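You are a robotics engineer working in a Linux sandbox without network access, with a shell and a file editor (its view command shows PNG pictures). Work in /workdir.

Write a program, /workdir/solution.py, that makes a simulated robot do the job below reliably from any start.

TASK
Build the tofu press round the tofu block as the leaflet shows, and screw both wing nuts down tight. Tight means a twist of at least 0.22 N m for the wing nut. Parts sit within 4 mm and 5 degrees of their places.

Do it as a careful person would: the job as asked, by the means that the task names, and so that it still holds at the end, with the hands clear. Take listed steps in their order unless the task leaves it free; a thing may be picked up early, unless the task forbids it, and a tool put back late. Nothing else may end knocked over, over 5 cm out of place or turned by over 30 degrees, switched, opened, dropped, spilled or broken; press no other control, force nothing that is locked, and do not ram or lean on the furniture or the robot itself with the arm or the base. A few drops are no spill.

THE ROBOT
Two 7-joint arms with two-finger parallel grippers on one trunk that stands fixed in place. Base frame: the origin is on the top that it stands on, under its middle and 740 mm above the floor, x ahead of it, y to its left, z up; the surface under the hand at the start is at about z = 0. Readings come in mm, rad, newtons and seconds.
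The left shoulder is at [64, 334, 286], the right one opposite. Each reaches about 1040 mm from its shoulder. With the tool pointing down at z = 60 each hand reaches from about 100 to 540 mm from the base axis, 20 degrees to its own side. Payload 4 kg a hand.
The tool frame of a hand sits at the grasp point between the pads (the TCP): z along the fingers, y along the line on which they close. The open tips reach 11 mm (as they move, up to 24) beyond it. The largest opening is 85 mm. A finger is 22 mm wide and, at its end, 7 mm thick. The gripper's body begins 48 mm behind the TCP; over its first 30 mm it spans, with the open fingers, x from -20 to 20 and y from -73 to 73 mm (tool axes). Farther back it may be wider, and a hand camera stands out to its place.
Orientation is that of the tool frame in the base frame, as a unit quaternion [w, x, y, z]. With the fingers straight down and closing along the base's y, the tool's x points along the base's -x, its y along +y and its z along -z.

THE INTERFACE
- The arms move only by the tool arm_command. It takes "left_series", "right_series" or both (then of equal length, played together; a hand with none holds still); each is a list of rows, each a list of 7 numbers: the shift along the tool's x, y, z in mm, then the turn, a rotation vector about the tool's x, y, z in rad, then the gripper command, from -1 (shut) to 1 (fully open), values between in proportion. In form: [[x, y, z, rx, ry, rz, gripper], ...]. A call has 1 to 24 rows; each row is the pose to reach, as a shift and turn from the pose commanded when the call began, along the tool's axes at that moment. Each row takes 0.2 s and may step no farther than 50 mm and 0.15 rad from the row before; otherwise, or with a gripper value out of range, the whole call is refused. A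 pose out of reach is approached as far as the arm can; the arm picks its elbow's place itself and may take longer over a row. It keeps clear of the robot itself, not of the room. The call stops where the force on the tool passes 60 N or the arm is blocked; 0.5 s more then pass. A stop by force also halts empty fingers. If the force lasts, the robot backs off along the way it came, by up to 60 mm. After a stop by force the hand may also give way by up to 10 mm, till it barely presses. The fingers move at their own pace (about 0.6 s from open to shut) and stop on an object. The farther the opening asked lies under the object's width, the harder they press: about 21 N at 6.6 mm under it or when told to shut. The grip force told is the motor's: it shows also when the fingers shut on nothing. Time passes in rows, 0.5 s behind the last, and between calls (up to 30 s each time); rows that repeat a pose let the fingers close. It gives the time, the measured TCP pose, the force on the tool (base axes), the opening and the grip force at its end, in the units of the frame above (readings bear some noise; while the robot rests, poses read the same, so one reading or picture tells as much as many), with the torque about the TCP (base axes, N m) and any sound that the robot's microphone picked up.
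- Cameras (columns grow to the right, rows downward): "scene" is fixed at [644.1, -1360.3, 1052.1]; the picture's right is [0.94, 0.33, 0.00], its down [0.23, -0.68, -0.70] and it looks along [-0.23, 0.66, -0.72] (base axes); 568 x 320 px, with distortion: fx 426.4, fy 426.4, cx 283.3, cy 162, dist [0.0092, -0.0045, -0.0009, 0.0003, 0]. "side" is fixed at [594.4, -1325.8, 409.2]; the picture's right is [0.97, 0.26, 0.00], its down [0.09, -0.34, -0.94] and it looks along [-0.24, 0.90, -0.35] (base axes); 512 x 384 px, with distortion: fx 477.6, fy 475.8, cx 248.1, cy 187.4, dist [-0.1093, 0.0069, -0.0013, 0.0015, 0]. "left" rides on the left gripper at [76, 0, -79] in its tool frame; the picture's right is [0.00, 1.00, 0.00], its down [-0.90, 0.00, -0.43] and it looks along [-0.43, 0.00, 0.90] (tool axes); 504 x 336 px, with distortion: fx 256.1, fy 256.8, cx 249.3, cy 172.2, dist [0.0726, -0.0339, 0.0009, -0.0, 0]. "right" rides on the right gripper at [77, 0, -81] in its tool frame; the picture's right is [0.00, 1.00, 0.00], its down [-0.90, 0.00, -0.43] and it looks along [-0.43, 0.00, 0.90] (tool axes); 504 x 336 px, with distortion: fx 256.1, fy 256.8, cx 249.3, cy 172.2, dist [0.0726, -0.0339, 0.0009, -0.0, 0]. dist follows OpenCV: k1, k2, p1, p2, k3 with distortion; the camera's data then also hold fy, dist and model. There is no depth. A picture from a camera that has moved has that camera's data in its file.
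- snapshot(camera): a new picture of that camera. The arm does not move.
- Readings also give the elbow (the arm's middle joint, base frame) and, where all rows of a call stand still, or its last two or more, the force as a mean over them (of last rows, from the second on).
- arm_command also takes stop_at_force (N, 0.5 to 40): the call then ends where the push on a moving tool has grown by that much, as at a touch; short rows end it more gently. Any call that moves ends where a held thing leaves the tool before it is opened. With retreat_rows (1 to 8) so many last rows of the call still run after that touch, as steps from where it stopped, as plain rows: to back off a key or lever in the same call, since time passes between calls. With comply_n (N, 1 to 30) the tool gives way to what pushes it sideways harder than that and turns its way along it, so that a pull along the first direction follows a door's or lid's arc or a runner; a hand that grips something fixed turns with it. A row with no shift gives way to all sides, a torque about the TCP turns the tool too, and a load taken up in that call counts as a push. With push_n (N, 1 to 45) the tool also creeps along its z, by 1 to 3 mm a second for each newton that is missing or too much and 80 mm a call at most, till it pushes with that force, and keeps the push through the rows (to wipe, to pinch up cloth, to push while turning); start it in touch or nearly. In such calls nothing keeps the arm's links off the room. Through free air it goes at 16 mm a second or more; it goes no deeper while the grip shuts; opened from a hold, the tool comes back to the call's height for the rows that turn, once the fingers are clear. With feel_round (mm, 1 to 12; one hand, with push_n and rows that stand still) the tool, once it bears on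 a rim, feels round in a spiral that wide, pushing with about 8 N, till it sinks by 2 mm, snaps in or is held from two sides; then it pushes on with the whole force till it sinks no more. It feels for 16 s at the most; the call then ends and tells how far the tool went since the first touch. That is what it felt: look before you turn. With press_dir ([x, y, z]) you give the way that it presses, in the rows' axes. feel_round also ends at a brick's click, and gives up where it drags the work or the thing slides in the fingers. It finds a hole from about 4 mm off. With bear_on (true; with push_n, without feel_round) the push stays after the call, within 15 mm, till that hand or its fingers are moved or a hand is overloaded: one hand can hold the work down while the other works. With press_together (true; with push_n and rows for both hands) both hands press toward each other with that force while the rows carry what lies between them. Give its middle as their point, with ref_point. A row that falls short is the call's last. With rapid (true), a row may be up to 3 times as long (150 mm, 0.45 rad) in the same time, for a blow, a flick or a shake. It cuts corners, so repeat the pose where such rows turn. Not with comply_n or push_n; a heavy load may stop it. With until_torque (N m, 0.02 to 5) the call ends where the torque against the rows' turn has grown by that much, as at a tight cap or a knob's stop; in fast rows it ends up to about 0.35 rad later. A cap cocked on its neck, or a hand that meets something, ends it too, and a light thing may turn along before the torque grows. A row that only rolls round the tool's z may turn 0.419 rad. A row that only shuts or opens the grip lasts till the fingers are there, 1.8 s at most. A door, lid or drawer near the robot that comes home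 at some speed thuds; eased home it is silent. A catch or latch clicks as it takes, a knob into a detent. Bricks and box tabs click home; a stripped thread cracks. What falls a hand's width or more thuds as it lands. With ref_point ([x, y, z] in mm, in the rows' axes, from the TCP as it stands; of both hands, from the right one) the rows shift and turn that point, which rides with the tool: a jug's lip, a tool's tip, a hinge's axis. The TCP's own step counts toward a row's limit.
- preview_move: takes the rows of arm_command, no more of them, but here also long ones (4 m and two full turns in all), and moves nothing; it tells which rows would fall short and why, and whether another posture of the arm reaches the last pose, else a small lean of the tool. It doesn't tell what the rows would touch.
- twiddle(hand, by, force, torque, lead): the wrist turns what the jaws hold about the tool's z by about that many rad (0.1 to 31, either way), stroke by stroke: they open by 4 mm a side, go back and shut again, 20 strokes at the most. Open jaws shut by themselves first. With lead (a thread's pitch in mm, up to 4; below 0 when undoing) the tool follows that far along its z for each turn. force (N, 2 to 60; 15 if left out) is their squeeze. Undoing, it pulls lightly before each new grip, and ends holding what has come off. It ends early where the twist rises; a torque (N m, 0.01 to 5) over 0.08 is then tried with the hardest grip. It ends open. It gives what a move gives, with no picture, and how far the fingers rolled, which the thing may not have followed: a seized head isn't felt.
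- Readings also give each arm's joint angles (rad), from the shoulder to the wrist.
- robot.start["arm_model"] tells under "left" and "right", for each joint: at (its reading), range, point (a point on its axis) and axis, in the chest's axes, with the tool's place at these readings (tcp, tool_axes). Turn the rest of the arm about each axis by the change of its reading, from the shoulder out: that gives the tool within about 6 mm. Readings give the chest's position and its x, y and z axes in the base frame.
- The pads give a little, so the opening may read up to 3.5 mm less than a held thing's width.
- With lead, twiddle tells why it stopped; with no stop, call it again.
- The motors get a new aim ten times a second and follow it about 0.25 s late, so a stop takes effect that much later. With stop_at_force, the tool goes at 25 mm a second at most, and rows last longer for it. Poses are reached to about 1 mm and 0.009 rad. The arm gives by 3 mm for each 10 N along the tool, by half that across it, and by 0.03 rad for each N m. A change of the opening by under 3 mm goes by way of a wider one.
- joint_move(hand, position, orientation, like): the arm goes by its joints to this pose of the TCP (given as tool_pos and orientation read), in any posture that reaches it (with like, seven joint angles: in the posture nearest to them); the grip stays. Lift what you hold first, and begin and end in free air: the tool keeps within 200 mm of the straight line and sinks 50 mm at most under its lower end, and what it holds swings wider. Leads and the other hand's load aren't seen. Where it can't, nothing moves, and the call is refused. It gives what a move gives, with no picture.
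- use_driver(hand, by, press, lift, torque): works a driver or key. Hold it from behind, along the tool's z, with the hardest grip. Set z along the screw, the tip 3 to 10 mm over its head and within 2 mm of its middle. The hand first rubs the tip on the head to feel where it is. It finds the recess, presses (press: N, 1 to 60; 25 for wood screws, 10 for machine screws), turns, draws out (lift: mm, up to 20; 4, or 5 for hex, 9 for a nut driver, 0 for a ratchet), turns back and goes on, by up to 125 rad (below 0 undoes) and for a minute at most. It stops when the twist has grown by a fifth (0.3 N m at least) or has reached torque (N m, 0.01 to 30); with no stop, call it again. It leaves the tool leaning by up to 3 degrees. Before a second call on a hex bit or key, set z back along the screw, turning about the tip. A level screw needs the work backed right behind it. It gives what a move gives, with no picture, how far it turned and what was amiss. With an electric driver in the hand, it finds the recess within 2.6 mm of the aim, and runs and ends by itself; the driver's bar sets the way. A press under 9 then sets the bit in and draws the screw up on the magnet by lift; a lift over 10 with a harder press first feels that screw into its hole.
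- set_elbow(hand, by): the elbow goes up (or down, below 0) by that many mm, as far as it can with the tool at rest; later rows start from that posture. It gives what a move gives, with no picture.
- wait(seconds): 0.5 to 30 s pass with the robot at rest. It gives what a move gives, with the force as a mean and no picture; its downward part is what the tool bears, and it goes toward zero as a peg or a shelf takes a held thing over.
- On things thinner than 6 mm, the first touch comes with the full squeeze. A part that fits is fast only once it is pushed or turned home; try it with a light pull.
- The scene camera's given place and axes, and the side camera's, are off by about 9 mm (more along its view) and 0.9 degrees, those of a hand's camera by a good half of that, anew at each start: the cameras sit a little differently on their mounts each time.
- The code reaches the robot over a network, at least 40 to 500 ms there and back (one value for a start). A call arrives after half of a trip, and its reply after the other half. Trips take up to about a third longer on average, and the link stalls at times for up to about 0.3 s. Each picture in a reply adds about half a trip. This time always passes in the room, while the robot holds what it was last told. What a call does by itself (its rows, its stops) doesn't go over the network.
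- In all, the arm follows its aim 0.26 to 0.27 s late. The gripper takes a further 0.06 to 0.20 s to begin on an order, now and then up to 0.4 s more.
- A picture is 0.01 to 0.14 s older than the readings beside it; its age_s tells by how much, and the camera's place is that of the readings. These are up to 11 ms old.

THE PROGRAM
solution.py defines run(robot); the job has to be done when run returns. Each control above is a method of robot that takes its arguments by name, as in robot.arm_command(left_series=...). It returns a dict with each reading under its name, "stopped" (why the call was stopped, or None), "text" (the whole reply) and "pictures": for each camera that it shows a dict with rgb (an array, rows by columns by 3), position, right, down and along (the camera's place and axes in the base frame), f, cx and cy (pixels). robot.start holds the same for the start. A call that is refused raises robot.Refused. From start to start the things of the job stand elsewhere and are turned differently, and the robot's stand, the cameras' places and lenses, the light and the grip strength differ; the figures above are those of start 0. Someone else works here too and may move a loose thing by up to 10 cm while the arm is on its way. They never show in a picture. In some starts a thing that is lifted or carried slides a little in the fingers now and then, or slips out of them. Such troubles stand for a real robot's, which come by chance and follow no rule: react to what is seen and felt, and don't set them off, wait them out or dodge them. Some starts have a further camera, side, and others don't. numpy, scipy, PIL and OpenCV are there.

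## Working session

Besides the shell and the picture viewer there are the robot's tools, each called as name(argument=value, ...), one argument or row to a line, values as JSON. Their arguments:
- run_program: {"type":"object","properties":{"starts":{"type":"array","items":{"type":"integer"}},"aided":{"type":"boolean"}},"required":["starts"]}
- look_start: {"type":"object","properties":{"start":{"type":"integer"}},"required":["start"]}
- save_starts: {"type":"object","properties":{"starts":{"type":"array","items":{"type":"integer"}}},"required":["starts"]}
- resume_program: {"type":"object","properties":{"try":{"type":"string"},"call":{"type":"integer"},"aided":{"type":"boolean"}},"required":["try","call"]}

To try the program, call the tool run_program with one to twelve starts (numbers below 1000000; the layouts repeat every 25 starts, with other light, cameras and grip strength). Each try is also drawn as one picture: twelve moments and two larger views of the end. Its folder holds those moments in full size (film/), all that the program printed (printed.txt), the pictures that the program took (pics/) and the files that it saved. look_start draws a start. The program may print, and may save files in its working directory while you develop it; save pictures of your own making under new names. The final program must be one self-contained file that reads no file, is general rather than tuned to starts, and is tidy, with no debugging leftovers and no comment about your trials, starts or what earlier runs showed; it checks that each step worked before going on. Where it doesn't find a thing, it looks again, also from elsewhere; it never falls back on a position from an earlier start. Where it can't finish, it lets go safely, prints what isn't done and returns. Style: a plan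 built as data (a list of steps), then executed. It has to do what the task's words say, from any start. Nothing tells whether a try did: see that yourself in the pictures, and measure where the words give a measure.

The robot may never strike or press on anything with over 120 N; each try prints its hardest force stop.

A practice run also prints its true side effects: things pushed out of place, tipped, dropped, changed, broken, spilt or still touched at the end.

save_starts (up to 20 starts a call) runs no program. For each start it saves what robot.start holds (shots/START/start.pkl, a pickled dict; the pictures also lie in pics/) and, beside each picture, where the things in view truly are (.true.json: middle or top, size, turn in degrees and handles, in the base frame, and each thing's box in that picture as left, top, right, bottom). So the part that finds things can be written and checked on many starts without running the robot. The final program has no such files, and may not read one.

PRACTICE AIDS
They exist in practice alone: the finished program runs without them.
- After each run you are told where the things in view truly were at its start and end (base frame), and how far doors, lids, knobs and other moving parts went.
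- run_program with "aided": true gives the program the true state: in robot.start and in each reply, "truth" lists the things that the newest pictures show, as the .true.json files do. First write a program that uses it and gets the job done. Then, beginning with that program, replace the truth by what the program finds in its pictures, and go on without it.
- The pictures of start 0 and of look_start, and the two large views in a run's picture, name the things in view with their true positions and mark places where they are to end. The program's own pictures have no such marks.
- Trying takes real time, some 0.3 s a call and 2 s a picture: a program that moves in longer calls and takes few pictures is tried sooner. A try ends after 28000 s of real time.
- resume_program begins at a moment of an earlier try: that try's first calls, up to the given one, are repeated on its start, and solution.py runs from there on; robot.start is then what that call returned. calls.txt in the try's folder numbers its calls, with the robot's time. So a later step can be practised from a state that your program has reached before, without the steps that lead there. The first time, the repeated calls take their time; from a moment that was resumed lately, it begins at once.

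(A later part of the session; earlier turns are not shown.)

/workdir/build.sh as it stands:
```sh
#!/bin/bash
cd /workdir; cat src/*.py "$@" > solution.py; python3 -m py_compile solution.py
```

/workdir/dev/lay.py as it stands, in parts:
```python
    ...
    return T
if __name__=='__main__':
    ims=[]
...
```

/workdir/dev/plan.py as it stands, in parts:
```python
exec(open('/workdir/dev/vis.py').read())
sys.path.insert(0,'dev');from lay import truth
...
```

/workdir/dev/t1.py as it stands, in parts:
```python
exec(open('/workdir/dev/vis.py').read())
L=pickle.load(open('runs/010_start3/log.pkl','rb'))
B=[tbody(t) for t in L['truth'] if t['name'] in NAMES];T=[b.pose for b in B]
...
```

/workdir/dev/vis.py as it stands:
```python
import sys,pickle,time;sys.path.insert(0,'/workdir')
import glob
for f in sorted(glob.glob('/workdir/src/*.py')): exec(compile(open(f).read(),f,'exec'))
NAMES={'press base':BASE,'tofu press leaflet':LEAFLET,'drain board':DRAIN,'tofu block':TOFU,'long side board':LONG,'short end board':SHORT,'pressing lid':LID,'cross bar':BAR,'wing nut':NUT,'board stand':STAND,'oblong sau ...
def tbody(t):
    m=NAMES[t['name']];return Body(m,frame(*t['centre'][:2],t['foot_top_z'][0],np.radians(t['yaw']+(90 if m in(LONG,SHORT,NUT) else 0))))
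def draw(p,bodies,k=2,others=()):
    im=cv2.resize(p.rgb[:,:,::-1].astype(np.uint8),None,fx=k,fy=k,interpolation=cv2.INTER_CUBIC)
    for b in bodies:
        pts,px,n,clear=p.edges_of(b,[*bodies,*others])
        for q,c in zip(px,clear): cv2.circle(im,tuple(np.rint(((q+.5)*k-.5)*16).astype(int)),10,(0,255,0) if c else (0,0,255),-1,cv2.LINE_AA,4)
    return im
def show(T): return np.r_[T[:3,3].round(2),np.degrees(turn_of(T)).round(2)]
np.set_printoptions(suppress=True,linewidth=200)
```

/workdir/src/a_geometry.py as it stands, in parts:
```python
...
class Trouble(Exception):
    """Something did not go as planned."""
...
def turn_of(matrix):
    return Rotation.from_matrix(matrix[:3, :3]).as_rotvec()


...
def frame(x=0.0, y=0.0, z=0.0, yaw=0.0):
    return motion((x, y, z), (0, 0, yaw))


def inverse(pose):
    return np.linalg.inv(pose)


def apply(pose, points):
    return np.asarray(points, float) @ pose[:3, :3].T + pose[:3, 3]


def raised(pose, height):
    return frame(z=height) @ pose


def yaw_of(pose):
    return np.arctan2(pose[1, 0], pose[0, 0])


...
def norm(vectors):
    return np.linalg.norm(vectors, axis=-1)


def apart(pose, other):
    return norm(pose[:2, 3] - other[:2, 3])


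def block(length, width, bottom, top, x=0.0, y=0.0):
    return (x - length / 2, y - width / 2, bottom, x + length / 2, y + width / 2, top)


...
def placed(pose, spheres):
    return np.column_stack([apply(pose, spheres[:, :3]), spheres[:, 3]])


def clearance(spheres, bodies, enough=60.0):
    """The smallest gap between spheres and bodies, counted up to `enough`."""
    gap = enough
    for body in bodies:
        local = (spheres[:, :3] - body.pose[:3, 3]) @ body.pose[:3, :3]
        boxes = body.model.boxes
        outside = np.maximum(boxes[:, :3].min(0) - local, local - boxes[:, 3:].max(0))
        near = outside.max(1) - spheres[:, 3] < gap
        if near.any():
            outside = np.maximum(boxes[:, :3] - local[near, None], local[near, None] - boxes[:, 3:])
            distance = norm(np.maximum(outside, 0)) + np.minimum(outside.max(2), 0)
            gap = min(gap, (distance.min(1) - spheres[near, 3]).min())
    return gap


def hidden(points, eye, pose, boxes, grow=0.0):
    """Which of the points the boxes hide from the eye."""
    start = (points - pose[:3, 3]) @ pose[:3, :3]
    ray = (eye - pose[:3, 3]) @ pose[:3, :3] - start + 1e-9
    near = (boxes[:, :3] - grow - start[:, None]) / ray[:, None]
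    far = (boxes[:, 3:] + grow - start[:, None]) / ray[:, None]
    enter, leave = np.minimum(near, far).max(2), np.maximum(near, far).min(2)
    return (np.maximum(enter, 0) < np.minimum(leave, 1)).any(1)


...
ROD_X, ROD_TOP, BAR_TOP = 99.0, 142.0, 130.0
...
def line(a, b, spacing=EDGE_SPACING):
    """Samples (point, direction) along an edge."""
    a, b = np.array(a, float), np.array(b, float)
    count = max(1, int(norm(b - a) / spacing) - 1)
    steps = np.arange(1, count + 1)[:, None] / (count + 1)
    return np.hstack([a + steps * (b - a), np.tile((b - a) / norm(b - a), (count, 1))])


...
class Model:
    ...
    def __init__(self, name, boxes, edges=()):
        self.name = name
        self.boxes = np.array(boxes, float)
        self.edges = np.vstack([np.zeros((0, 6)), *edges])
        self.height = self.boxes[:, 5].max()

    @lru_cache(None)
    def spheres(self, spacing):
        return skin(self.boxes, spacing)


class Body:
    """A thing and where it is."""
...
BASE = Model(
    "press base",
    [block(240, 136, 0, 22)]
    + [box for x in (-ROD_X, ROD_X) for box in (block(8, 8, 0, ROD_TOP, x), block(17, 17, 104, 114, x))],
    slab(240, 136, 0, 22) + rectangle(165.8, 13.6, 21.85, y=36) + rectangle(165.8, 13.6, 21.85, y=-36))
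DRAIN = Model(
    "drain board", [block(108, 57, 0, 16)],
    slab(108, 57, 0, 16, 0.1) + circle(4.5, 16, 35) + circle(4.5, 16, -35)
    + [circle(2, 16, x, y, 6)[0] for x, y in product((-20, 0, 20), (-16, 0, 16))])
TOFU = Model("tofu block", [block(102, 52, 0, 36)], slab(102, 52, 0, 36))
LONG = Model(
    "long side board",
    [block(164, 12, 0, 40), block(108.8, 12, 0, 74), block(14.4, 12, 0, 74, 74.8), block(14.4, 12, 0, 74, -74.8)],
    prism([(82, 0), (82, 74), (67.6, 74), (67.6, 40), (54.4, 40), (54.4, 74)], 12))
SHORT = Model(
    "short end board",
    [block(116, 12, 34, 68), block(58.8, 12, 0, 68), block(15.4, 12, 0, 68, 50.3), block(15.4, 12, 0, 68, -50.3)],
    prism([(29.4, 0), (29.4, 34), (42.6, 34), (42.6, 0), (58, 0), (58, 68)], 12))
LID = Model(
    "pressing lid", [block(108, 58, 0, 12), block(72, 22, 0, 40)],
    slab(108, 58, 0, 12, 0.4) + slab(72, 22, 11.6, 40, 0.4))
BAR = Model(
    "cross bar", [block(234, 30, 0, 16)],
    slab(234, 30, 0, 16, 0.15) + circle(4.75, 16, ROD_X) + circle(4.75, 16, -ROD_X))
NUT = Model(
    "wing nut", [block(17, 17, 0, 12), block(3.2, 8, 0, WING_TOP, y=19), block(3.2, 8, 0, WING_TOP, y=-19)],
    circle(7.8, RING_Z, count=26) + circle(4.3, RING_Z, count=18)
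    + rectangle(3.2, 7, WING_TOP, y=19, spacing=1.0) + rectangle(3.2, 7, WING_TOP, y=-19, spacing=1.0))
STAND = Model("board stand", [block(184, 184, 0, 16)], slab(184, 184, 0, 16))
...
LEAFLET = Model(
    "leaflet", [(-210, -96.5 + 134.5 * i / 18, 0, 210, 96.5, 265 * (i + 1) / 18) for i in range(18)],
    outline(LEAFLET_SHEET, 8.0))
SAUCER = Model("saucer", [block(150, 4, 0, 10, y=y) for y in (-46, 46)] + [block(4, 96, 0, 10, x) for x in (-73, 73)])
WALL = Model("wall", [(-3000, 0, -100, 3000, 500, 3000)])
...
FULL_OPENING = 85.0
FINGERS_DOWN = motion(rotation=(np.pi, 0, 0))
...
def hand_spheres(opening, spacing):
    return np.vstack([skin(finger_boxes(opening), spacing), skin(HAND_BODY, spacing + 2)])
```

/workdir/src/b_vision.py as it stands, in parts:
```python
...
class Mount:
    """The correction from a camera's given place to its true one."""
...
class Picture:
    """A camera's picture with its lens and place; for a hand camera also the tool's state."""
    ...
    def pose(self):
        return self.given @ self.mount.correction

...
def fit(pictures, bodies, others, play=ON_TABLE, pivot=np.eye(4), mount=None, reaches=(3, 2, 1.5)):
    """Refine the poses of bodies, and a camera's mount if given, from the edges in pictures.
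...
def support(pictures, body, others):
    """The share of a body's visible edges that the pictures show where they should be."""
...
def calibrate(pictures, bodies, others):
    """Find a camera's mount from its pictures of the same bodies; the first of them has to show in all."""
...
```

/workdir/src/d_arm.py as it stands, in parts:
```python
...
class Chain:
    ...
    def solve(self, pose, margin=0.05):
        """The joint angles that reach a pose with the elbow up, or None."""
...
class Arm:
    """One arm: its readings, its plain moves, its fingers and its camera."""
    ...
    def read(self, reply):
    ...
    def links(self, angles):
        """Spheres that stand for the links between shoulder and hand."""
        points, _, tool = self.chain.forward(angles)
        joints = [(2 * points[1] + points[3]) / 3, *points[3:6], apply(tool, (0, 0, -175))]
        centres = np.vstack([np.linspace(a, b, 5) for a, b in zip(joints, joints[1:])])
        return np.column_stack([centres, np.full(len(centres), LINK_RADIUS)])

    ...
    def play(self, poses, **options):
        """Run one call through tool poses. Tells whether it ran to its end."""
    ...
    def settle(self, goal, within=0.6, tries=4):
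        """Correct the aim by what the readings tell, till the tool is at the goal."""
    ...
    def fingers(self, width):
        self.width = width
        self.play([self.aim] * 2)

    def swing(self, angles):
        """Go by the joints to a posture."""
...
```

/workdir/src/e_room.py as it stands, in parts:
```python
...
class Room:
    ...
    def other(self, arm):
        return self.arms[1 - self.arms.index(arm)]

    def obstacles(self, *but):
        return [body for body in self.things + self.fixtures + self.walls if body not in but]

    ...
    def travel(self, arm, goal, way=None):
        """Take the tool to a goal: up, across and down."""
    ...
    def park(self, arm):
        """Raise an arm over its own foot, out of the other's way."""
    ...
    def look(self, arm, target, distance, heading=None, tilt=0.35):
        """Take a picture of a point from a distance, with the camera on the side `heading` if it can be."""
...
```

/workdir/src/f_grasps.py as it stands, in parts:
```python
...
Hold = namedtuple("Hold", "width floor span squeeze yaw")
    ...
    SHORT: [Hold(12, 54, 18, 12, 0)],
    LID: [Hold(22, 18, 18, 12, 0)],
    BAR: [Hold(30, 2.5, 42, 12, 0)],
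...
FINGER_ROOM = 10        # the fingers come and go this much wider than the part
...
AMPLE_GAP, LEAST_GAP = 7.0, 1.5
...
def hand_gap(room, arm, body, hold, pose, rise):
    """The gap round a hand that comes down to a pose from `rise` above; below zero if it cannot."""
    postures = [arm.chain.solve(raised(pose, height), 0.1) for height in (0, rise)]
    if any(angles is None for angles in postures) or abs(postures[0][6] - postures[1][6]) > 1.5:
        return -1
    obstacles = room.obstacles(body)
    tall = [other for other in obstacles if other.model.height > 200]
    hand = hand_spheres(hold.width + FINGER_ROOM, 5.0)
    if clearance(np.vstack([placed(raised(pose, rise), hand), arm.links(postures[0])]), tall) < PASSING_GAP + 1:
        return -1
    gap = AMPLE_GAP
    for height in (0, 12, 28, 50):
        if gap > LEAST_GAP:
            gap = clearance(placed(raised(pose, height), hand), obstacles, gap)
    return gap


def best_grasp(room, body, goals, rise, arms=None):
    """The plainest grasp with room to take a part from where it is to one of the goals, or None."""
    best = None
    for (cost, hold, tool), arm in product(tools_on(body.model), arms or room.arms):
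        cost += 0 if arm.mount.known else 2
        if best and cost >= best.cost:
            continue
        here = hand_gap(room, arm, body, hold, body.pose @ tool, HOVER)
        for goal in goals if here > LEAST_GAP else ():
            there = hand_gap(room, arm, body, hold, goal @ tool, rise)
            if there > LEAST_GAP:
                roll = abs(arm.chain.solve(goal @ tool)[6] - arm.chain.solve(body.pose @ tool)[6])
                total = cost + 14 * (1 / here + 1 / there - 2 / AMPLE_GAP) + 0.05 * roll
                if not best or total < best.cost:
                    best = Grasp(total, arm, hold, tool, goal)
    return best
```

```bash
cat /tmp/a /tmp/b; kill -- -$(cat /tmp/bash_jobs.1000/5fd31208d9b7/pid)
```

```text
0 r0/3 r7/1 r0/4 r0/4 r22/7 r22/7 l15/3 r22/2 r7/3 l0/2 73s
1 r7/2 r7/1 r0/4 r0/4 r22/7 r22/7 l0/2 l22/4 r7/3 l0/2 73s
2 r15/2 r7/1 r0/4 r0/4 r37/7 r22/7 NONE[pressing lid[ 186. -337.] pick:None] r0/0 l0/2 r0/0 89s
3 r15/2 r7/1 r0/4 r0/4 r22/7 r22/7 r15/1 l15/3 l22h/15 r0/0 77s
4 r7/2 r7/1 r0/4 r0/4 r37/7 r22/7 r0/0 r0/0 r7h/7 l15/9 81s
5 r7/2 r7/1 r0/4 r0/4 r22/7 r22/7 r0/0 r0/0 l0h/6 r7/3 89s
6 r7/2 r7/1 r0/4 r0/4 r22/7 r22/7 r0/0 r0/0 r15h/10 NONE[wing nut[78. 65.] pick:None] 94s
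13 r7/2 r0/3 r0/4 r0/4 r37/7 r22/7 r0/0 r0/0 r0/0 r0/0 85s
14 r15/2 r7/1 r0/4 r0/4 r22/7 r22/7 r15/2 l0/2 r7/3 r0/0 75s
15 l7/4 r7/1 r0/4 r0/4 r22/7 r22/7 l0/2 l37/5 l15h/12 r15/7 91s
16 r15/2 r7/1 r0/4 r0/4 r22/7 r22/7 r7/1 r0/0 l0/2 l7/7 85s
17 l7/4 r7/1 r0/4 r0/4 r22/7 r22/7 r22/2 r30/2 r10/8 l15h/12 72s
18 NONE[drain board[ 96. -69.] pick:('left', 3)] r7/2 r0/4 r0/4 r22/7 r22/7 r30/2 r7/1 r0/0 r0/0 68s
19 r15/2 r0/2 r0/4 r0/4 r22/7 r22/7 r15/1 r0/0 r0/0 r0h/4 103s
```

```bash
cd /workdir && python3 - <<'EOF'
p='src/a_geometry.py';s=open(p).read()
a=s.index("def clearance(");b=s.index("def hidden(")
s=s[:a]+'''def clearance(spheres, bodies, enough):
    """The smallest gap between spheres and bodies, counted up to `enough`."""
    gap, centres, radii = enough, spheres[:, :3].T.copy(), spheres[:, 3].copy()
    low, high = (centres - radii).min(1), (centres + radii).max(1)
    for body in bodies:
        corners = apply(body.pose, body.model.corners)
        if max((corners.min(0) - high).max(), (low - corners.max(0)).max()) < gap:
            local = body.pose[:3, :3].T @ (centres - body.pose[:3, 3:])
            near = beyond(body.model.bounds, local).max(0) - radii < gap
            if near.any():
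                outside = beyond(body.model.boxes, local[:, near])
                distance = np.sqrt((np.maximum(outside, 0) ** 2).sum(1)) + np.minimum(outside.max(1), 0)
                gap = min(gap, (distance - radii[near]).min())
    return gap


def beyond(boxes, columns):
    """How far points, given as columns, lie outside boxes along each axis."""
    return np.maximum(boxes[..., :3, None] - columns, columns - boxes[..., 3:, None])


'''+s[b:]
s=s.replace("""        self.height = self.boxes[:, 5].max()
""","""        self.bounds = np.append(self.boxes[:, :3].min(0), self.boxes[:, 3:].max(0))
        self.corners = np.array(list(product(*self.bounds.reshape(2, 3).T)))
        self.height = self.bounds[5]
""")
s=s.replace("block(17, 17, 104, 114, x)","block(17, 17, 0, 114, x)")
open(p,'w').write(s)
p='src/f_grasps.py';s=open(p).read()
a=s.index("    obstacles = room.obstacles(body)");b=s.index("def best_grasp")
s=s[:a]+'''    obstacles = room.obstacles(body)
    tall = [other for other in obstacles if other.model.height > 200]
    opening = hold.width + FINGER_ROOM
    gap = clearance(np.vstack([placed(pose, hand_spheres(opening, 16.0)), arm.links(postures[0])]), tall, 3 * AMPLE_GAP)
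    return clearance(placed(pose, hand_spheres(opening, 6.0)), [b for b in obstacles if b not in tall], gap / 3)


'''+s[b:]
s=s.replace("LID: [Hold(22, 18, 18, 12, 0)],","LID: [Hold(22, 18, 18, 12, 0), Hold(72, 18, 0, 12, np.pi / 2)],")
open(p,'w').write(s)
EOF
export OMP_NUM_THREADS=1; (timeout 300 python3 dev/plan.py 0 2 > /tmp/a &  timeout 300 python3 dev/plan.py 6 18 > /tmp/b; wait); cat /tmp/a /tmp/b
```

```text
0 r0/3 r7/1 r0/4 r0/4 r22/7 r22/7 l15/3 r22/2 r7/3 l0/2 9s
2 r7/2 r7/1 r0/4 r0/4 r37/7 r22/7 r30h/4 r0/0 l0/2 r0/0 10s
6 r7/2 r7/1 r0/4 r0/4 r22/7 r22/7 r0/0 r0/0 r15h/12 r22h/15 11s
18 NONE[drain board[ 96. -69.] pick:('left', 4)] r7/2 r0/4 r0/4 r22/7 r22/7 r30/2 r7/1 r0/0 r0/2 9s
```

```bash
cd /workdir && cat > src/g_builder.py <<'EOF'
# ---------------------------------------------------------------- building

IN_HAND = (8, 0.5, 4, 0.004, 0.1, 0.004)
TOUCH = 4.0


class Builder(Room):
    """The skills that put the press together."""

    def __init__(self, robot):
        super().__init__(robot)
        self.base = None
        self.built = {}

    def learn_mount(self, arm, pictures=()):
        """Find where an arm's camera truly sits, from views of the base and what stands beside it."""
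        views = (((-60, 0, 20), 300, -0.5, 0.1), ((170, 0, 20), 330, 0, 0.45),
                 ((-40, 0, 20), 330, 0.5, 0.3), ((150, 0, 20), 290, 1, 0.1))
        pictures = [self.look(arm, apply(self.base.pose, target), distance, yaw_of(self.base.pose) + side * np.pi, tilt)
                    for target, distance, side, tilt in views]
        marks = [self.base] + [body for body in self.things if body.model in (STAND, LONG, SHORT)]
        calibrate(pictures, marks, self.obstacles(*marks))
        note("mount", arm.side, show(arm.mount.correction), show(self.base.pose))  #D

    def refit_press(self, picture):
        before = self.base.pose
        fit([picture], [self.base], self.obstacles(), (2, 2, 1e-3, 1e-6, 1e-6, 0.02))
        for body in self.built.values():
            body.pose = self.base.pose @ inverse(before) @ body.pose
        note(" base", show(inverse(before) @ self.base.pose)[[0, 1, 5]], round(support([picture], self.base, self.obstacles()), 2))  #D

    def take(self, body, step):
        def plan():
            turns = np.arange(12) * np.pi / 6 if body.model is NUT else (0, np.pi)
            return best_grasp(self, body, [self.base.pose @ step.seat @ frame(yaw=yaw) for yaw in turns], step.entry + 25)

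        arm = plan().arm
        if not arm.mount.known:
            self.learn_mount(arm)
        arm.fingers(FULL_OPENING)
        far = self.locate(arm, body)
        grasp = plan()
        arm = grasp.arm
        note(" grasp", arm.side, round(grasp.cost, 1), show(grasp.tool))  #D
        arm.fingers(grasp.hold.width + FINGER_ROOM)
        self.park(self.other(arm))
        self.travel(arm, raised(body.pose @ grasp.tool, HOVER))
        near = arm.picture()
        before = body.pose  #D
        fit([far, near], [body], self.obstacles())
        note(" near", show(inverse(before) @ body.pose)[[0, 1, 5]], round(support([near], body, self.obstacles()), 2))  #D
        if not arm.line(body.pose @ grasp.tool, 5, stop_at_force=TOUCH):
            raise Trouble(f"the fingers met something beside the {body.model.name}")
        arm.settle(body.pose @ grasp.tool)
        arm.fingers(max(0, grasp.hold.width - grasp.hold.squeeze))
        note(" shut", arm.opening, arm.force)  #D
        picture = arm.picture()
        before = body.pose  #D
        fit([picture], [body], self.obstacles(), (2, 2, 1e-3, 1e-6, 1e-6, 0.02), reaches=(4, 3, 2, 1.5))
        note(" held", show(inverse(before) @ body.pose)[[0, 1, 5]], show(inverse(body.pose) @ arm.pose @ inverse(grasp.tool)), round(support([picture], body, self.obstacles()), 2))  #D
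        arm.held, arm.grip = body, inverse(arm.pose) @ body.pose
        twin = Body(body.model, body.pose)
        fit([picture], [twin], self.obstacles(body), IN_HAND, inverse(arm.grip))
        arm.bias = inverse(twin.pose) @ body.pose
        note(" bias", show(arm.bias))  #D
        arm.line(raised(arm.aim, HOVER), 8)
        return grasp

    def check_grip(self, arm):
        body, picture = arm.held, arm.picture()
        body.pose = arm.pose @ arm.grip
        fit([picture], [body], self.obstacles(), IN_HAND, inverse(arm.grip), reaches=(5, 3, 2, 1.5))
        seen = support([picture], body, self.obstacles())
        body.pose = body.pose @ arm.bias
        note(" slip", show(inverse(arm.pose @ arm.grip) @ body.pose), round(seen, 2), arm.opening, arm.force)  #D
        arm.grip = inverse(arm.pose) @ body.pose
        self.refit_press(picture)

    def set_down(self, step):
        body = next(b for b in self.things if b.model is step.model and b not in self.built.values())
        grasp = self.take(body, step)
        arm, seat = grasp.arm, inverse(self.base.pose) @ grasp.goal

        def goal(height):
            return raised(self.base.pose @ seat @ inverse(arm.grip), height)

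        def state(word):  #D
            note(" " + word, show(inverse(self.base.pose @ seat) @ arm.pose @ arm.grip), arm.force, arm.moment, arm.stopped)  #D

        self.travel(arm, goal(step.entry + 25))
        self.check_grip(arm)
        arm.line(goal(step.entry + 3), 4, stop_at_force=TOUCH)
        arm.settle(goal(step.entry + 3))
        state("above")  #D
        arm.line(goal(-2), 2, stop_at_force=TOUCH)
        state("down")  #D
        if arm.pose[2, 3] > goal(1.5)[2, 3]:
            arm.play([arm.aim] * 4, push_n=8, feel_round=3)
            state("felt")  #D
            note(arm.text)  #D
            arm.line(goal(-2), 2, stop_at_force=TOUCH)
            state("down")  #D
        if step.model is NUT:  #D
            return experiment(self, arm, state)  #D
        body.pose = self.base.pose @ seat
        arm.fingers(grasp.hold.width + FINGER_ROOM)
        arm.held = None
        self.built[step.title] = body
        arm.line(raised(arm.aim, HOVER), 8)
        arm.fingers(FULL_OPENING)
        picture = self.look(arm, body.middle(), 230)
        self.refit_press(picture)
        fit([picture], [body], self.obstacles())
        note(" set", show(inverse(self.base.pose @ seat) @ body.pose)[[0, 1, 5]], round(support([picture], body, self.obstacles()), 2))  #D


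Step = namedtuple("Step", "title skill model seat entry")

PLAN = [
    Step("drain board onto the dowels", Builder.set_down, DRAIN, frame(z=22), 9),
    Step("tofu onto the drain board", Builder.set_down, TOFU, frame(z=38), 0),
    Step("far long board into its groove", Builder.set_down, LONG, frame(y=36, z=16), 22),
    Step("near long board into its groove", Builder.set_down, LONG, frame(y=-36, z=16), 22),
    Step("first short board over the long ones", Builder.set_down, SHORT, frame(61, 0, 22, np.pi / 2), 34),
    Step("second short board over the long ones", Builder.set_down, SHORT, frame(-61, 0, 22, np.pi / 2), 34),
    Step("lid onto the tofu", Builder.set_down, LID, frame(z=74), 16),
    Step("cross bar over the rods", Builder.set_down, BAR, frame(z=114), 28),
    Step("first wing nut onto its rod", Builder.set_down, NUT, frame(ROD_X, 0, ROD_TOP - 1), 1),
]


EOF
cat > dev/aided.py <<'EOF'
import pickle,time,traceback
np.set_printoptions(suppress=True,linewidth=200)
NAMES={'press base':BASE,'tofu press leaflet':LEAFLET,'drain board':DRAIN,'tofu block':TOFU,'long side board':LONG,'short end board':SHORT,'pressing lid':LID,'cross bar':BAR,'wing nut':NUT,'board stand':STAND,'oblong saucer':SAUCER}
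def tbody(t):
    m=NAMES[t['name']];return Body(m,frame(*t['centre'][:2],t['foot_top_z'][0],np.radians(t['yaw']+(90 if m in(LONG,SHORT,NUT) else 0))))
def show(T): return np.r_[T[:3,3].round(2),np.degrees(turn_of(T)).round(2)]+0.
NOTES=[];CALLS=[0];LOG=[]
def note(*a): NOTES.append(f'{CALLS[0]} p{len(LOG)-1} '+' '.join(map(str,a)))
class Spy:
    def __init__(s,r): s.r=r;s.start=r.start;s.Refused=r.Refused
    def __getattr__(s,n):
        def f(**k):
            CALLS[0]+=1;s.last=getattr(s.r,n)(**k);return s.last
        return f
def experiment(shop,arm,state):
    pickle.dump(dict(things=[(b.model.name,b.pose) for b in shop.things],mounts=[a.mount.correction for a in shop.arms],side=arm.side,grip=arm.grip),open('state.pkl','wb'))
def run(robot):
    robot=Spy(robot);room=Builder(robot);TT=[];new=[]
    def addtruth(tr):
        new[:]=tr
        for t in tr:
            if t['name'] in NAMES and not any(u['name']==t['name'] and (u['centre']==t['centre'] or NAMES[t['name']] not in (LONG,SHORT,NUT)) for u in TT) and len(TT)<14: TT.append(t);room.things.append(tbody(t))
    addtruth(robot.start['truth'])
    def pic(self):
        r=self.robot.snapshot(camera=self.side);addtruth(r['truth']);d=r['pictures'][self.side]
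        LOG.append((self.side,d,self.pose,self.opening,r['truth'],[(b.model.name,b.pose) for b in room.things]));return Picture(d,self.mount,self.pose,self.opening)
    Arm.picture=pic
    def locate(arm,body):
        p=room.look(arm,body.middle(),230)
        t=min((tbody(t) for t in new if NAMES.get(t['name']) is body.model),key=lambda b:apart(b.pose,body.pose))
        if apart(t.pose,body.pose)>3: note('MOVED',show(inverse(body.pose)@t.pose))
        body.pose=t.pose;fit([p],[body],room.obstacles());return p
    room.locate=locate
    try:
        middle=np.mean([a.pose[:2,3] for a in room.arms],0)
        for arm in room.arms:
            out=arm.pose[:2,3]-arm.chain.shoulder[:2];spot=arm.chain.shoulder[:2]+out*min(1,450/norm(out))
            arm.line(raised(arm.pose,max(0,320-arm.pose[2,3])))
            away=np.arctan2(*(spot-middle)[::-1])
            q=next(q for q in (arm.chain.solve(frame(*spot,410,away+d)@FINGERS_DOWN,.15) for d in(0,.4,-.4)) if q is not None)
            room.swing(arm,q)
        for arm in room.arms: arm.picture()
        base=room.base=[b for b in room.things if b.model is BASE][0];leaf=[b for b in room.things if b.model is LEAFLET][0]
        sh=apply(inverse(base.pose),[a.chain.shoulder for a in room.arms])
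        room.walls=[Body(WALL,base.pose@frame(y=max((inverse(base.pose)@leaf.pose)[1,3]+110,sh[:,1].max()+100)))]
        arm=room.arms[0];y=yaw_of(base.pose)
        for tg,d,h,t in [((-220,-70,0),470,None,.4),((60,-110,0),470,None,.4),((370,-70,0),470,None,.4)]:
            room.look(arm,apply(base.pose,tg),d,h,t)
        room.learn_mount(arm)
        for step in PLAN:
            note(step.title);step.skill(room,step)
    except Exception: note(traceback.format_exc())
    finally:
        pickle.dump(dict(log=LOG,truth=TT,start=robot.start,mounts={a.side:a.mount.correction for a in room.arms}),open('log.pkl','wb'));open('notes.txt','w').write('\n'.join(NOTES)+'\n')
EOF
./build.sh dev/aided.py
```

```text
(no output)
```

run_program(
  starts=[13],
  aided=true,
)

```text
start 13: the program ran to its end; ended at 671 s after 263 calls; force stops 0; side effects: tp nut0 is still touched; picture: runs/011_start13/film.png
truly, at the start (base frame, mm): drain board middle [390.0, 306.0, 8.0], turned -19.0 degrees; tofu block middle [394.0, -435.0, 22.0], turned -9.0 degrees; long side board middle [302.0, -254.0, 43.0], turned 0.0 degrees; long side board middle [350.0, -254.0, 43.0], turned 0.0 degrees; short end board middle [206.0, -254.0, 40.0], turned 0.0 degrees; short end board middle [254.0, -254.0, 40.0], turned 0.0 degrees; pressing lid middle [141.0, 50.0, 20.0], turned 159.0 degrees; cross bar middle [340.0, 180.0, 8.0], turned 2.0 degrees; wing nut middle [281.0, 280.0, 11.0], turned 129.0 degrees; wing nut middle [240.0, 83.0, 11.0], turned 113.0 degrees; tofu press leaflet middle [586.0, -67.0, 133.0], turned -94.0 degrees; press base middle [370.0, 0.0, 71.0], turned -90.0 degrees; board stand middle [278.0, -254.0, 8.0], turned -90.0 degrees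; oblong saucer middle [394.0, -435.0, 5.0], turned -6.0 degrees
truly, at the end (base frame, mm): drain board middle [419.0, 4.0, 30.0], turned -115.0 degrees; tofu block middle [420.0, 3.0, 56.0], turned 65.0 degrees; long side board middle [451.0, -10.0, 53.0], turned -25.0 degrees; long side board middle [386.0, 20.0, 53.0], turned -25.0 degrees; short end board middle [393.0, -51.0, 56.0], turned 65.0 degrees; short end board middle [446.0, 64.0, 86.0], turned -115.0 degrees; pressing lid middle [369.0, 3.0, 110.0], turned 88.0 degrees; cross bar middle [271.0, -16.0, 13.0], turned -85.0 degrees; wing nut middle [369.0, -99.0, 157.0], turned 89.0 degrees; wing nut middle [238.0, 83.0, 11.0], turned 103.0 degrees; press base middle [418.0, 5.0, 71.0], turned -115.0 degrees; board stand middle [278.0, -254.0, 8.0], turned -90.0 degrees; tofu press leaflet middle [604.0, -75.0, 133.0], turned -99.0 degrees; oblong saucer middle [394.0, -435.0, 5.0], turned -6.0 degrees
```

```bash
cd /workdir; cat $(ls -d runs/* | tail -1)/notes.txt
```

```text
23 p8 mount right [-0.19 -3.06  0.68  0.16 -0.3   0.18] [369.83   0.44   0.     0.     0.   -89.95]
23 p8 drain board onto the dowels
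26 p9  grasp right 1.9 [ -7.62   0.    23.85 179.62   0.    11.69]
29 p10  near [-0.25 -0.26 -0.03] 1.0
33 p10  shut 56.9 [-0.2  0.6  1.1]
34 p11  held [-0.58 -0.5  -0.01] [ 0.88  0.37  0.26 -0.27 -0.04  0.11] 0.99
34 p11  bias [-0.09  0.02 -0.56  0.    0.17  0.  ]
40 p12  slip [-0.11  0.1   0.4   0.01 -0.19  0.13] 0.99 56.9 [ 0.3  1.1 -0.7]
40 p12  base [-0.23 -0.18 -0.1 ] 1.0
42 p12  above [-0.33  0.18 12.39  0.04 -0.07  0.05] [ 0.  -0.3 -1. ] [0. 0. 0.] None
43 p12  down [ 0.61 -0.56  0.4  -0.04 -0.15  0.05] [-0.8 -0.3  1.5] [-0.08 -0.05 -0.02] stopped in row 7 (right hand): the force on the tool changed by as much as was asked; the commanded pose now lies on the row's line, as far along as the tool got
48 p13  base [0.58 0.2  0.05] 0.99
48 p13  set [ 0.59 -0.53 -0.12] 0.92
48 p13 tofu onto the drain board
53 p14  grasp right 3.0 [-18.    0.   28.6 180.    0.    0. ]
56 p15  near [ 0.13 -0.61 -0.22] 0.86
59 p15  shut 52.3 [-0.1  0.9  0.2]
60 p16  held [-0.21 -0.27  0.34] [ 0.18  0.45  0.   -0.03  0.34 -0.22] 0.76
60 p16  bias [-0.09 -0.03  0.66  0.    0.29  0.1 ]
65 p17  slip [ 0.53 -0.01  0.43 -0.01  0.92  0.03] 0.75 52.3 [-0.6  0.3 -2.7]
65 p17  base [0.6  0.41 0.09] 1.0
67 p17  above [ 0.14  0.19  3.22 -0.07  0.01  0.25] [ 0.1  0.9 -2.4] [-0.02 -0.01 -0.01] None
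68 p17  down [-1.12  0.53  1.15  0.01 -0.07  0.25] [ 0.1 -0.8 -1.6] [-0.06  0.01  0.01] stopped in row 3 (right hand): the force on the tool changed by as much as was asked; the commanded pose now lies on the row's line, as far along as the tool got
73 p18  base [-0.48 -0.53 -0.08] 0.96
73 p18  set [-1.48  0.61  0.18] 1.0
73 p18 far long board into its groove
76 p19  grasp right 4.3 [  0.    0.   84.3   0.  180.    0. ]
79 p20  near [ 0.02  0.25 -0.12] 0.76
85 p20  shut 11.9 [-0.2 -0.3 -0.2]
86 p21  held [0.89 0.82 0.15] [-0.38 -0.53  0.4  -0.08 -0.08 -0.5 ] 0.89
86 p21  bias [ 2.06  0.   -1.46  0.05 -1.23 -0.03]
92 p22  slip [-1.47  0.46  1.22  0.08  0.89 -0.25] 0.95 11.9 [ 0.   0.2 -1.8]
92 p22  base [ 0.45  0.06 -0.16] 0.98
94 p22  above [ 0.32 -0.05 25.32  0.08 -0.08  0.01] [-0.6  0.2 -0.1] [ 0.01  0.01 -0.01] None
95 p22  down [-0.07 -1.07  7.82  0.    0.32  0.01] [-0.9 -0.7 -0.6] [-0.01  0.03 -0.01] stopped in row 11 (right hand): the force on the tool changed by as much as was asked; the commanded pose now lies on the row's line, as far along as the tool got
96 p22  felt [-0.38  0.97  0.63 -0.25  1.22  0.57] [ 0.3  0.2 -0.6] [-0.05  0.   -0.02] stopped in row 4 (right hand): it sank and bears again, or is held from two sides; the commanded pose is now the measured one
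96 p22 clock: 262.7
left_tool_pos: [416.1, 231.8, 1147.7]
left_orientation: [0.725, 0.365, 0.312, 0.494]
left_contact_force: [-0.4, -0.7, -0.9]
left_mean force: [0.07, 0.03, 0.0]
left_moment: [-0.04, 0.0, -0.01]
left_opening: 85.2
left_grasp_force: 0.1
left_joint angles: [0.264, -0.098, 0.0, 0.592, -0.005, 0.51, -1.677]
left_elbow: [21.1, 346.2, 704.4]
right_tool_pos: [405.2, 0.5, 100.1]
right_orientation: [-0.001, 0.708, -0.706, 0.004]
right_contact_force: [0.3, 0.2, -0.6]
right_mean force: [0.08, 0.55, 6.12]
right_moment: [-0.05, 0.0, -0.02]
right_opening: 11.9
right_grasp_force: 37.1
right_joint angles: [0.789, 0.63, 0.035, 1.698, -0.019, 0.81, -2.314]
right_elbow: [240.1, -158.2, 627.7]
right joints allow a turn about the tool's z of: [1.571, -6.283]
the right tool went since the first touch: [-2.4, -0.1, -6.4]
chest position: [-0.1, 0.1, 285.9]
chest axes: [[1.0, 0.0, 0.0], [0.0, 1.0, 0.0], [0.0, 0.0, 1.0]]
stopped in row 4 (right hand): it sank and bears again, or is held from two sides; the commanded pose is now the measured one
97 p22  down [-0.54 -0.11  0.72 -0.17  0.65  0.25] [ 0.3 -0.3 -0.2] [-0.06  0.05 -0.01] stopped in row 2 (right hand): the force on the tool changed by as much as was asked; the commanded pose now lies on the row's line, as far along as the tool got
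102 p23  base [-0.62  0.26  0.16] 0.89
102 p23  set [-0.32  0.15 -0.12] 0.97
102 p23 near long board into its groove
105 p24  grasp right 4.3 [  0.    0.   84.3 180.    0.    0. ]
108 p25  near [-0.07 -0.2  -0.06] 0.96
114 p25  shut 12.0 [ 0.7 -0.6  0.6]
115 p26  held [-0.43 -0.26 -0.21] [ 0.09 -0.18 -0.8  -0.24  0.08  0.13] 0.89
115 p26  bias [-0.1   0.09 -0.21  0.06  0.05  0.  ]
120 p27  slip [ 1.7  -0.15  1.27  0.08 -1.01  0.03] 0.88 12.0 [ 0.2  0.3 -0.7]
120 p27  base [-0.03  0.27 -0.03] 0.98
124 p27  above [ 0.1   0.45 25.16 -0.09 -0.04 -0.24] [ 0.4  0.2 -0.7] [-0.04  0.05 -0.01] None
125 p27  down [-0.2   0.55  5.96 -0.09 -0.04 -0.24] [0.3 2.5 0.9] [ 0.   -0.03  0.  ] stopped in row 13 (right hand): the force on the tool changed by as much as was asked; the commanded pose now lies on the row's line, as far along as the tool got
126 p27  felt [-0.33 -0.09  1.57 -0.17 -0.45 -1.05] [0.2 2.3 0.7] [0.06 0.02 0.1 ] stopped in row 4 (right hand): it sank and bears again, or is held from two sides; the commanded pose is now the measured one
126 p27 clock: 339.5
left_tool_pos: [416.1, 231.7, 1147.7]
left_orientation: [0.725, 0.365, 0.312, 0.494]
left_contact_force: [-0.7, 0.2, 0.4]
left_mean force: [-0.07, 0.0, -0.02]
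left_moment: [0.01, -0.03, 0.02]
left_opening: 85.2
left_grasp_force: 0.1
left_joint angles: [0.262, -0.098, -0.002, 0.592, -0.005, 0.51, -1.677]
left_elbow: [21.1, 346.2, 704.4]
right_tool_pos: [333.7, -0.8, 99.8]
right_orientation: [0.007, 0.713, 0.701, -0.001]
right_contact_force: [0.2, 2.3, 0.7]
right_mean force: [-0.33, 0.92, 6.61]
right_moment: [0.06, 0.02, 0.1]
right_opening: 12.0
right_grasp_force: 37.1
right_joint angles: [0.862, 0.553, -0.033, 1.862, 0.047, 0.731, 0.632]
right_elbow: [208.3, -165.5, 643.3]
right joints allow a turn about the tool's z of: [4.712, -3.491]
the right tool went since the first touch: [0.5, -1.2, -3.9]
chest position: [-0.1, 0.1, 285.9]
chest axes: [[1.0, 0.0, 0.0], [0.0, 1.0, 0.0], [0.0, 0.0, 1.0]]
stopped in row 4 (right hand): it sank and bears again, or is held from two sides; the commanded pose is now the measured one
127 p27  down [-0.5  -0.36  0.86 -0.09 -0.04 -0.56] [-0.2  0.3  1.4] [0.03 0.02 0.03] stopped in row 2 (right hand): the force on the tool changed by as much as was asked; the commanded pose now lies on the row's line, as far along as the tool got
132 p28  base [ 0.46 -0.16 -0.05] 0.99
132 p28  set [-0.73  0.25 -0.29] 0.96
132 p28 first short board over the long ones
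135 p29  grasp right 7.0 [  9.38   0.    80.   170.58   0.   -57.48]
138 p30  near [ 0.07  0.14 -0.2 ] 0.99
141 p30  shut 11.8 [0.5 0.9 0.5]
142 p31  held [ 1.2  -0.23  0.04] [-0.86 -0.13 -0.01 -0.33 -0.04 -0.06] 0.93
142 p31  bias [-0.2  -0.03 -0.19 -0.04 -0.09  0.  ]
147 p32  slip [-0.25 -0.88  0.43 -0.07 -0.1  -0.13] 1.0 11.8 [ 0.9  0.6 -0.1]
147 p32  base [-0.18 -0.24 -0.13] 0.97
148 p32  above [ 0.12  0.24 37.3   0.15 -0.22 -0.19] [-0.1  0.7 -0.3] [0.02 0.03 0.03] None
149 p32  down [ 0.17  0.34  0.42  0.15 -0.11 -0.19] [-0.8 -0.1 -0.1] [ 0.01 -0.01  0.  ] stopped in row 20 (right hand): the force on the tool changed by as much as was asked; the commanded pose now lies on the row's line, as far along as the tool got
155 p33  base [-0.18  0.83 -0.63] 0.64
155 p33  set [-0.5   2.05  0.42] 0.32
155 p33 second short board over the long ones
158 p34  grasp right 6.7 [ 12.36   0.    80.66 176.59   0.   -34.88]
161 p35  near [-0.06 -0.55 -0.28] 0.88
167 p35  shut 11.8 [0.1 0.3 0.1]
168 p36  held [ 0.06  0.07 -0.16] [-0.3   0.09  0.14 -0.08  0.    0.15] 0.81
168 p36  bias [-1.07  0.06 -0.72  0.08  0.18  0.01]
173 p37  slip [ 1.09  0.14  0.84  0.09 -0.66  0.05] 0.87 11.8 [-0.1 -0.7 -0.4]
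173 p37  base [-0.03 -0.02  0.03] 0.6
175 p37  above [-0.19 -0.78 37.14 -0.33  0.31 -0.02] [-0.6 -0.1 -0.8] [0.01 0.   0.01] None
176 p37  down [ 1.2  -0.36 34.74 -0.33  0.31 -0.02] [ 0.5 -0.5  1.2] [ 0.   -0.03 -0.02] stopped in row 4 (right hand): the force on the tool changed by as much as was asked; the commanded pose now lies on the row's line, as far along as the tool got
177 p37  felt [-0.19 -0.65 33.97  0.58 -0.04  1.55] [ 1.6 -3.1  7.2] [-0.1   0.08  0.06] None
177 p37 clock: 477.2
left_tool_pos: [416.0, 231.8, 1147.8]
left_orientation: [0.725, 0.365, 0.312, 0.494]
left_contact_force: [0.3, 0.7, 0.1]
left_mean force: [0.03, 0.01, -0.01]
left_moment: [0.03, -0.02, -0.02]
left_opening: 85.2
left_grasp_force: 0.0
left_joint angles: [0.26, -0.098, -0.002, 0.592, -0.005, 0.51, -1.677]
left_elbow: [21.1, 346.2, 704.4]
right_tool_pos: [383.2, 60.0, 135.8]
right_orientation: [-0.002, 0.98, 0.008, -0.199]
right_contact_force: [1.6, -3.1, 7.2]
right_mean force: [0.08, -0.53, 7.97]
right_moment: [-0.1, 0.08, 0.06]
right_opening: 11.8
right_grasp_force: 37.1
right_joint angles: [0.723, 0.838, 0.009, 1.218, -0.271, 1.401, -0.609]
right_elbow: [298.8, -126.5, 564.9]
right joints allow a turn about the tool's z of: [2.793, -4.538]
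the right tool went since the first touch: [-1.2, -1.3, -0.6]
chest position: [-0.1, 0.1, 285.9]
chest axes: [[1.0, 0.0, 0.0001], [0.0, 1.0, 0.0], [-0.0001, 0.0, 1.0]]
178 p37  down [-0.23 -0.72 34.14  0.44 -0.16  1.46] [ 0.8 -0.4  0.2] [-0.06 -0.1   0.  ] stopped in row 2 (right hand): the force on the tool changed by as much as was asked; the commanded pose now lies on the row's line, as far along as the tool got
184 p38  base [ 0.09 -0.18 -0.05] 0.57
184 p38  set [ 0.48 -0.45 -0.53] 0.15
184 p38 lid onto the tofu
187 p39  grasp right 0.1 [  0.     0.    42.06   0.   180.     0.  ]
190 p40  near [ 0.07  0.42 -0.26] 0.94
196 p40  shut 21.9 [-0.2  0.3  1.2]
197 p41  held [ 0.06 -0.5   0.36] [ 0.15 -0.22  0.35 -0.15  0.2   0.06] 0.99
197 p41  bias [ 0.2  -0.04 -0.12 -0.04 -0.63 -0.01]
202 p42  slip [ 0.01  0.54 -0.2  -0.01  0.13  0.05] 0.95 21.9 [ 0.5  0.5 -0.5]
202 p42  base [-0.28 -0.64 -0.19] 0.1
207 p42  above [-0.51  0.23 17.89 -0.01 -0.24  0.14] [ 0.3  0.3 -0.2] [-0.01  0.    0.01] None
208 p42  down [ 0.25  0.24 15.89 -0.02  0.09  0.06] [ 0.1 -0.3  0.4] [-0.03  0.05  0.03] stopped in row 4 (right hand): the force on the tool changed by as much as was asked; the commanded pose now lies on the row's line, as far along as the tool got
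209 p42  felt [ 3.27  1.68 15.79 -0.17 -0.24 -0.75] [-2.1 -1.1  8.5] [0.04 0.08 0.08] None
209 p42 clock: 556.9
left_tool_pos: [416.0, 231.8, 1147.8]
left_orientation: [0.725, 0.365, 0.312, 0.494]
left_contact_force: [-0.1, 0.3, -0.7]
left_mean force: [-0.04, -0.03, -0.02]
left_moment: [0.02, -0.04, -0.01]
left_opening: 85.2
left_grasp_force: 0.1
left_joint angles: [0.26, -0.098, -0.002, 0.592, -0.005, 0.51, -1.677]
left_elbow: [21.1, 346.2, 704.4]
right_tool_pos: [368.8, 3.6, 132.4]
right_orientation: [0.003, -0.696, 0.718, -0.001]
right_contact_force: [-2.1, -1.1, 8.5]
right_mean force: [-0.03, -0.16, 7.17]
right_moment: [0.04, 0.08, 0.08]
right_opening: 21.9
right_grasp_force: 36.3
right_joint angles: [0.855, 0.536, 0.049, 1.749, -0.031, 0.852, -2.395]
right_elbow: [208.4, -168.9, 649.4]
right joints allow a turn about the tool's z of: [1.571, -6.283]
the right tool went since the first touch: [-1.0, 3.0, -0.2]
chest position: [-0.1, 0.1, 285.9]
chest axes: [[1.0, 0.0, 0.0001], [0.0, 1.0, 0.0], [-0.0001, 0.0, 1.0]]
210 p42  down [ 3.67  2.1  15.89 -0.01 -0.4   0.22] [-0.8 -0.3  0.8] [0.02 0.05 0.  ] stopped in row 3 (right hand): the force on the tool changed by as much as was asked; the commanded pose now lies on the row's line, as far along as the tool got
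215 p43  base [ 0.64 -0.16  0.59] 0.11
215 p43  set [ 0.08  1.76 -0.31] 0.45
215 p43 cross bar over the rods
218 p44  grasp right 0.2 [  0.     0.    26.04   0.   180.     0.  ]
222 p45  near [ 0.07  0.33 -0.18] 0.99
227 p45  shut 30.2 [-0.5 -1.4  0.7]
228 p46  held [0.21 1.13 0.05] [-0.45 -1.14  0.16  0.    0.    0.05] 1.0
228 p46  bias [ 0.17 -0.01 -0.53  0.   -0.31 -0.02]
232 p47  slip [ 0.08 -0.89 -0.72 -0.04 -0.4   0.18] 1.0 30.2 [ 0.8 -0.4 -1.5]
232 p47  base [-0.01 -1.04  0.21] 0.04
234 p47  above [-0.52  0.16 30.78 -0.04  0.09 -0.03] [ 0.2  0.3 -0.4] [ 0.03 -0.02  0.  ] None
235 p47  down [ 0.46  0.27 27.28 -0.04 -0.07 -0.03] [0.  0.4 0.3] [-0.01  0.01  0.01] stopped in row 4 (right hand): the force on the tool changed by as much as was asked; the commanded pose now lies on the row's line, as far along as the tool got
236 p47  felt [-0.64  0.62 18.33  0.12 -2.83 -0.76] [-0.8 -0.1  0.5] [0.12 0.   0.01] stopped in row 4 (right hand): it sank and bears again, or is held from two sides; the commanded pose is now the measured one
236 p47 clock: 613.7
left_tool_pos: [416.0, 231.8, 1147.8]
left_orientation: [0.725, 0.365, 0.312, 0.494]
left_contact_force: [-0.1, 0.0, 0.0]
left_mean force: [-0.02, -0.12, 0.05]
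left_moment: [0.02, 0.01, 0.01]
left_opening: 85.2
left_grasp_force: 0.0
left_joint angles: [0.26, -0.098, -0.002, 0.592, -0.007, 0.51, -1.677]
left_elbow: [21.1, 346.2, 704.4]
right_tool_pos: [369.0, 2.0, 159.2]
right_orientation: [0.016, 0.714, 0.7, -0.014]
right_contact_force: [-0.8, -0.1, 0.5]
right_mean force: [-0.45, -0.08, 4.09]
right_moment: [0.12, 0.0, 0.01]
right_opening: 30.2
right_grasp_force: 36.8
right_joint angles: [0.85, 0.517, 0.016, 1.677, 0.028, 0.977, 0.7]
right_elbow: [199.7, -176.7, 650.3]
right joints allow a turn about the tool's z of: [4.712, -3.316]
the right tool went since the first touch: [0.2, 1.5, -6.9]
chest position: [-0.1, 0.1, 285.9]
chest axes: [[1.0, 0.0, 0.0], [0.0, 1.0, 0.0], [0.0, 0.0, 1.0]]
stopped in row 4 (right hand): it sank and bears again, or is held from two sides; the commanded pose is now the measured one
237 p47  down [-0.66  0.76 18.42  0.2  -2.59 -0.76] [-0.3  0.4  0.4] [ 0.01  0.03 -0.01] stopped in row 3 (right hand): the force on the tool changed by as much as was asked; the commanded pose now lies on the row's line, as far along as the tool got
242 p48  base [0.09 0.36 0.09] 0.11
242 p48  set [ 0.58 -1.23 -0.46] 0.19
242 p48 first wing nut onto its rod
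245 p49  grasp right 0.0 [  0.     0.    27.64   0.   180.     0.  ]
248 p50  near [ 0.23 -0.05 -0.15] 0.96
250 p50  shut 46.0 [ 0.2 -1.  -0.1]
251 p51  held [-0.11 -0.53  0.63] [ 0.24  0.1  -0.14 -0.07  0.15 -0.56] 0.95
251 p51  bias [-0.11  0.04 -0.45  0.02  1.74  0.  ]
255 p52  slip [-1.13  0.28  1.88  0.   -0.37  0.01] 0.93 46.0 [ 0.  -0.5 -0.7]
255 p52  base [-0.01  1.44  0.45] 0.24
260 p52  above [-2.16 -6.44  9.41 -1.07  0.76  0.5 ] [-0.6  6.7 55.6] [ 1.22 -0.21  0.06] None
261 p52  down [-2.82 -8.55 10.03 -1.98  1.11  0.62] [-1.1  0.2  4.2] [ 0.12 -0.01  0.03] stopped in row 3 (right hand): the force on the tool changed by as much as was asked; the commanded pose now lies on the row's line, as far along as the tool got
262 p52  felt [-2.81 -6.48 -6.59 -0.04  0.63  0.61] [-0.3 -0.6  0.6] [ 0.03 -0.02  0.  ] stopped in row 4 (right hand): it sank and bears again, or is held from two sides; the commanded pose is now the measured one
262 p52 clock: 668.8
left_tool_pos: [416.1, 231.8, 1147.7]
left_orientation: [0.725, 0.365, 0.312, 0.494]
left_contact_force: [-0.7, -0.6, 0.5]
left_mean force: [0.04, 0.01, 0.08]
left_moment: [-0.02, -0.01, 0.02]
left_opening: 85.2
left_grasp_force: 0.1
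left_joint angles: [0.26, -0.098, -0.002, 0.592, -0.007, 0.51, -1.677]
left_elbow: [21.1, 346.2, 704.4]
right_tool_pos: [371.9, -92.8, 160.0]
right_orientation: [-0.001, 1.0, 0.003, 0.01]
right_contact_force: [-0.3, -0.6, 0.6]
right_mean force: [-1.07, 0.93, 7.33]
right_moment: [0.03, -0.02, 0.0]
right_opening: 46.5
right_grasp_force: 37.2
right_joint angles: [0.644, 0.368, -0.016, 1.93, 0.023, 0.826, -0.668]
right_elbow: [182.6, -241.3, 677.5]
right joints allow a turn about the tool's z of: [3.665, -4.887]
the right tool went since the first touch: [-0.1, -1.2, -16.7]
chest position: [-0.1, 0.1, 285.9]
chest axes: [[1.0, 0.0, 0.0], [0.0, 1.0, 0.0], [0.0, 0.0, 1.0]]
stopped in row 4 (right hand): it sank and bears again, or is held from two sides; the commanded pose is now the measured one
263 p52  down [-0.13 -1.13 -3.2  -0.16  0.29  0.15] [ 0.7  0.9 -0.8] [0.02 0.02 0.01] None
```

```bash
cd /workdir; cat > dev/pv.py <<'EOF'
# usage: pv.py run i j k ...   (i+ : draw the model as known at the next picture; i- : no overlay)
exec(open('/workdir/dev/vis.py').read())
BYNAME={m.name:m for m in NAMES.values()}
def load(run):
    d=sorted(glob.glob(f'/workdir/runs/{run}*'))[0] if '_' not in run else f'/workdir/runs/{run}'
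    L=pickle.load(open(d+'/log.pkl','rb'));M={}
    for k,v in L['mounts'].items(): M[k]=Mount();M[k].correction=v;M[k].known=not np.allclose(v,np.eye(4))
    return L,[Picture(l[1],M[l[0]],l[2],l[3]) for l in L['log']]
if __name__=='__main__':
    L,P=load(sys.argv[1]);ims=[];n=len(sys.argv)-2;k=2 if n==1 else 1.4 if n<=4 else 1;c=min(n,2) if n<=4 else 3
    for a in sys.argv[2:]:
        i=int(a.strip('+-t'))
        B=[] if '-' in a else [tbody(t) for t in L['log'][i][4] if t['name'] in NAMES] if 't' in a else [Body(BYNAME[n],p) for n,p in L['log'][min(i+('+' in a),len(P)-1)][5] if n in BYNAME]
        im=draw(P[i],B,k);cv2.putText(im,a,(5,20),0,.6,(0,255,255));ims.append(im)
    while len(ims)%c: ims.append(ims[0]*0)
    cv2.imwrite('/workdir/pics/z.png',np.vstack([np.hstack(ims[i:i+c]) for i in range(0,len(ims),c)]))
EOF
python3 dev/pv.py 011 12+ 17+ 22+ 32+ 33+ 38+ 42+ 47+ 52+
python3 - <<'EOF'
import pickle
L=pickle.load(open('/workdir/runs/011_start13/log.pkl','rb'))
last=None
for i,l in enumerate(L['log']):
    for t in l[4]:
        if t['name']=='press base' and (t['centre'],t['yaw'])!=last: last=(t['centre'],t['yaw']);print(i,last)
print([ (t['name'],t['centre'],t['yaw'],t['tilt']) for t in L['log'][33][4] if 'board' in t['name']])
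EOF
```

```text
0 ([370.0, 0.0, 71.0], -90.0)
33 ([371.0, -7.0, 71.0], -91.0)
38 ([371.0, -6.0, 71.0], -91.0)
42 ([418.0, 5.0, 71.0], -115.0)
[('drain board', [370.0, -7.0, 30.0], -91.0, 0), ('long side board', [407.0, -7.0, 53.0], -1.0, 0), ('long side board', [335.0, -6.0, 53.0], -1.0, 0), ('short end board', [371.0, -68.0, 56.0], 89.0, 0), ('short end board', [254.0, -254.0, 40.0], 0.0, 0), ('board stand', [278.0, -254.0, 8.0], -90.0, 0)]
```

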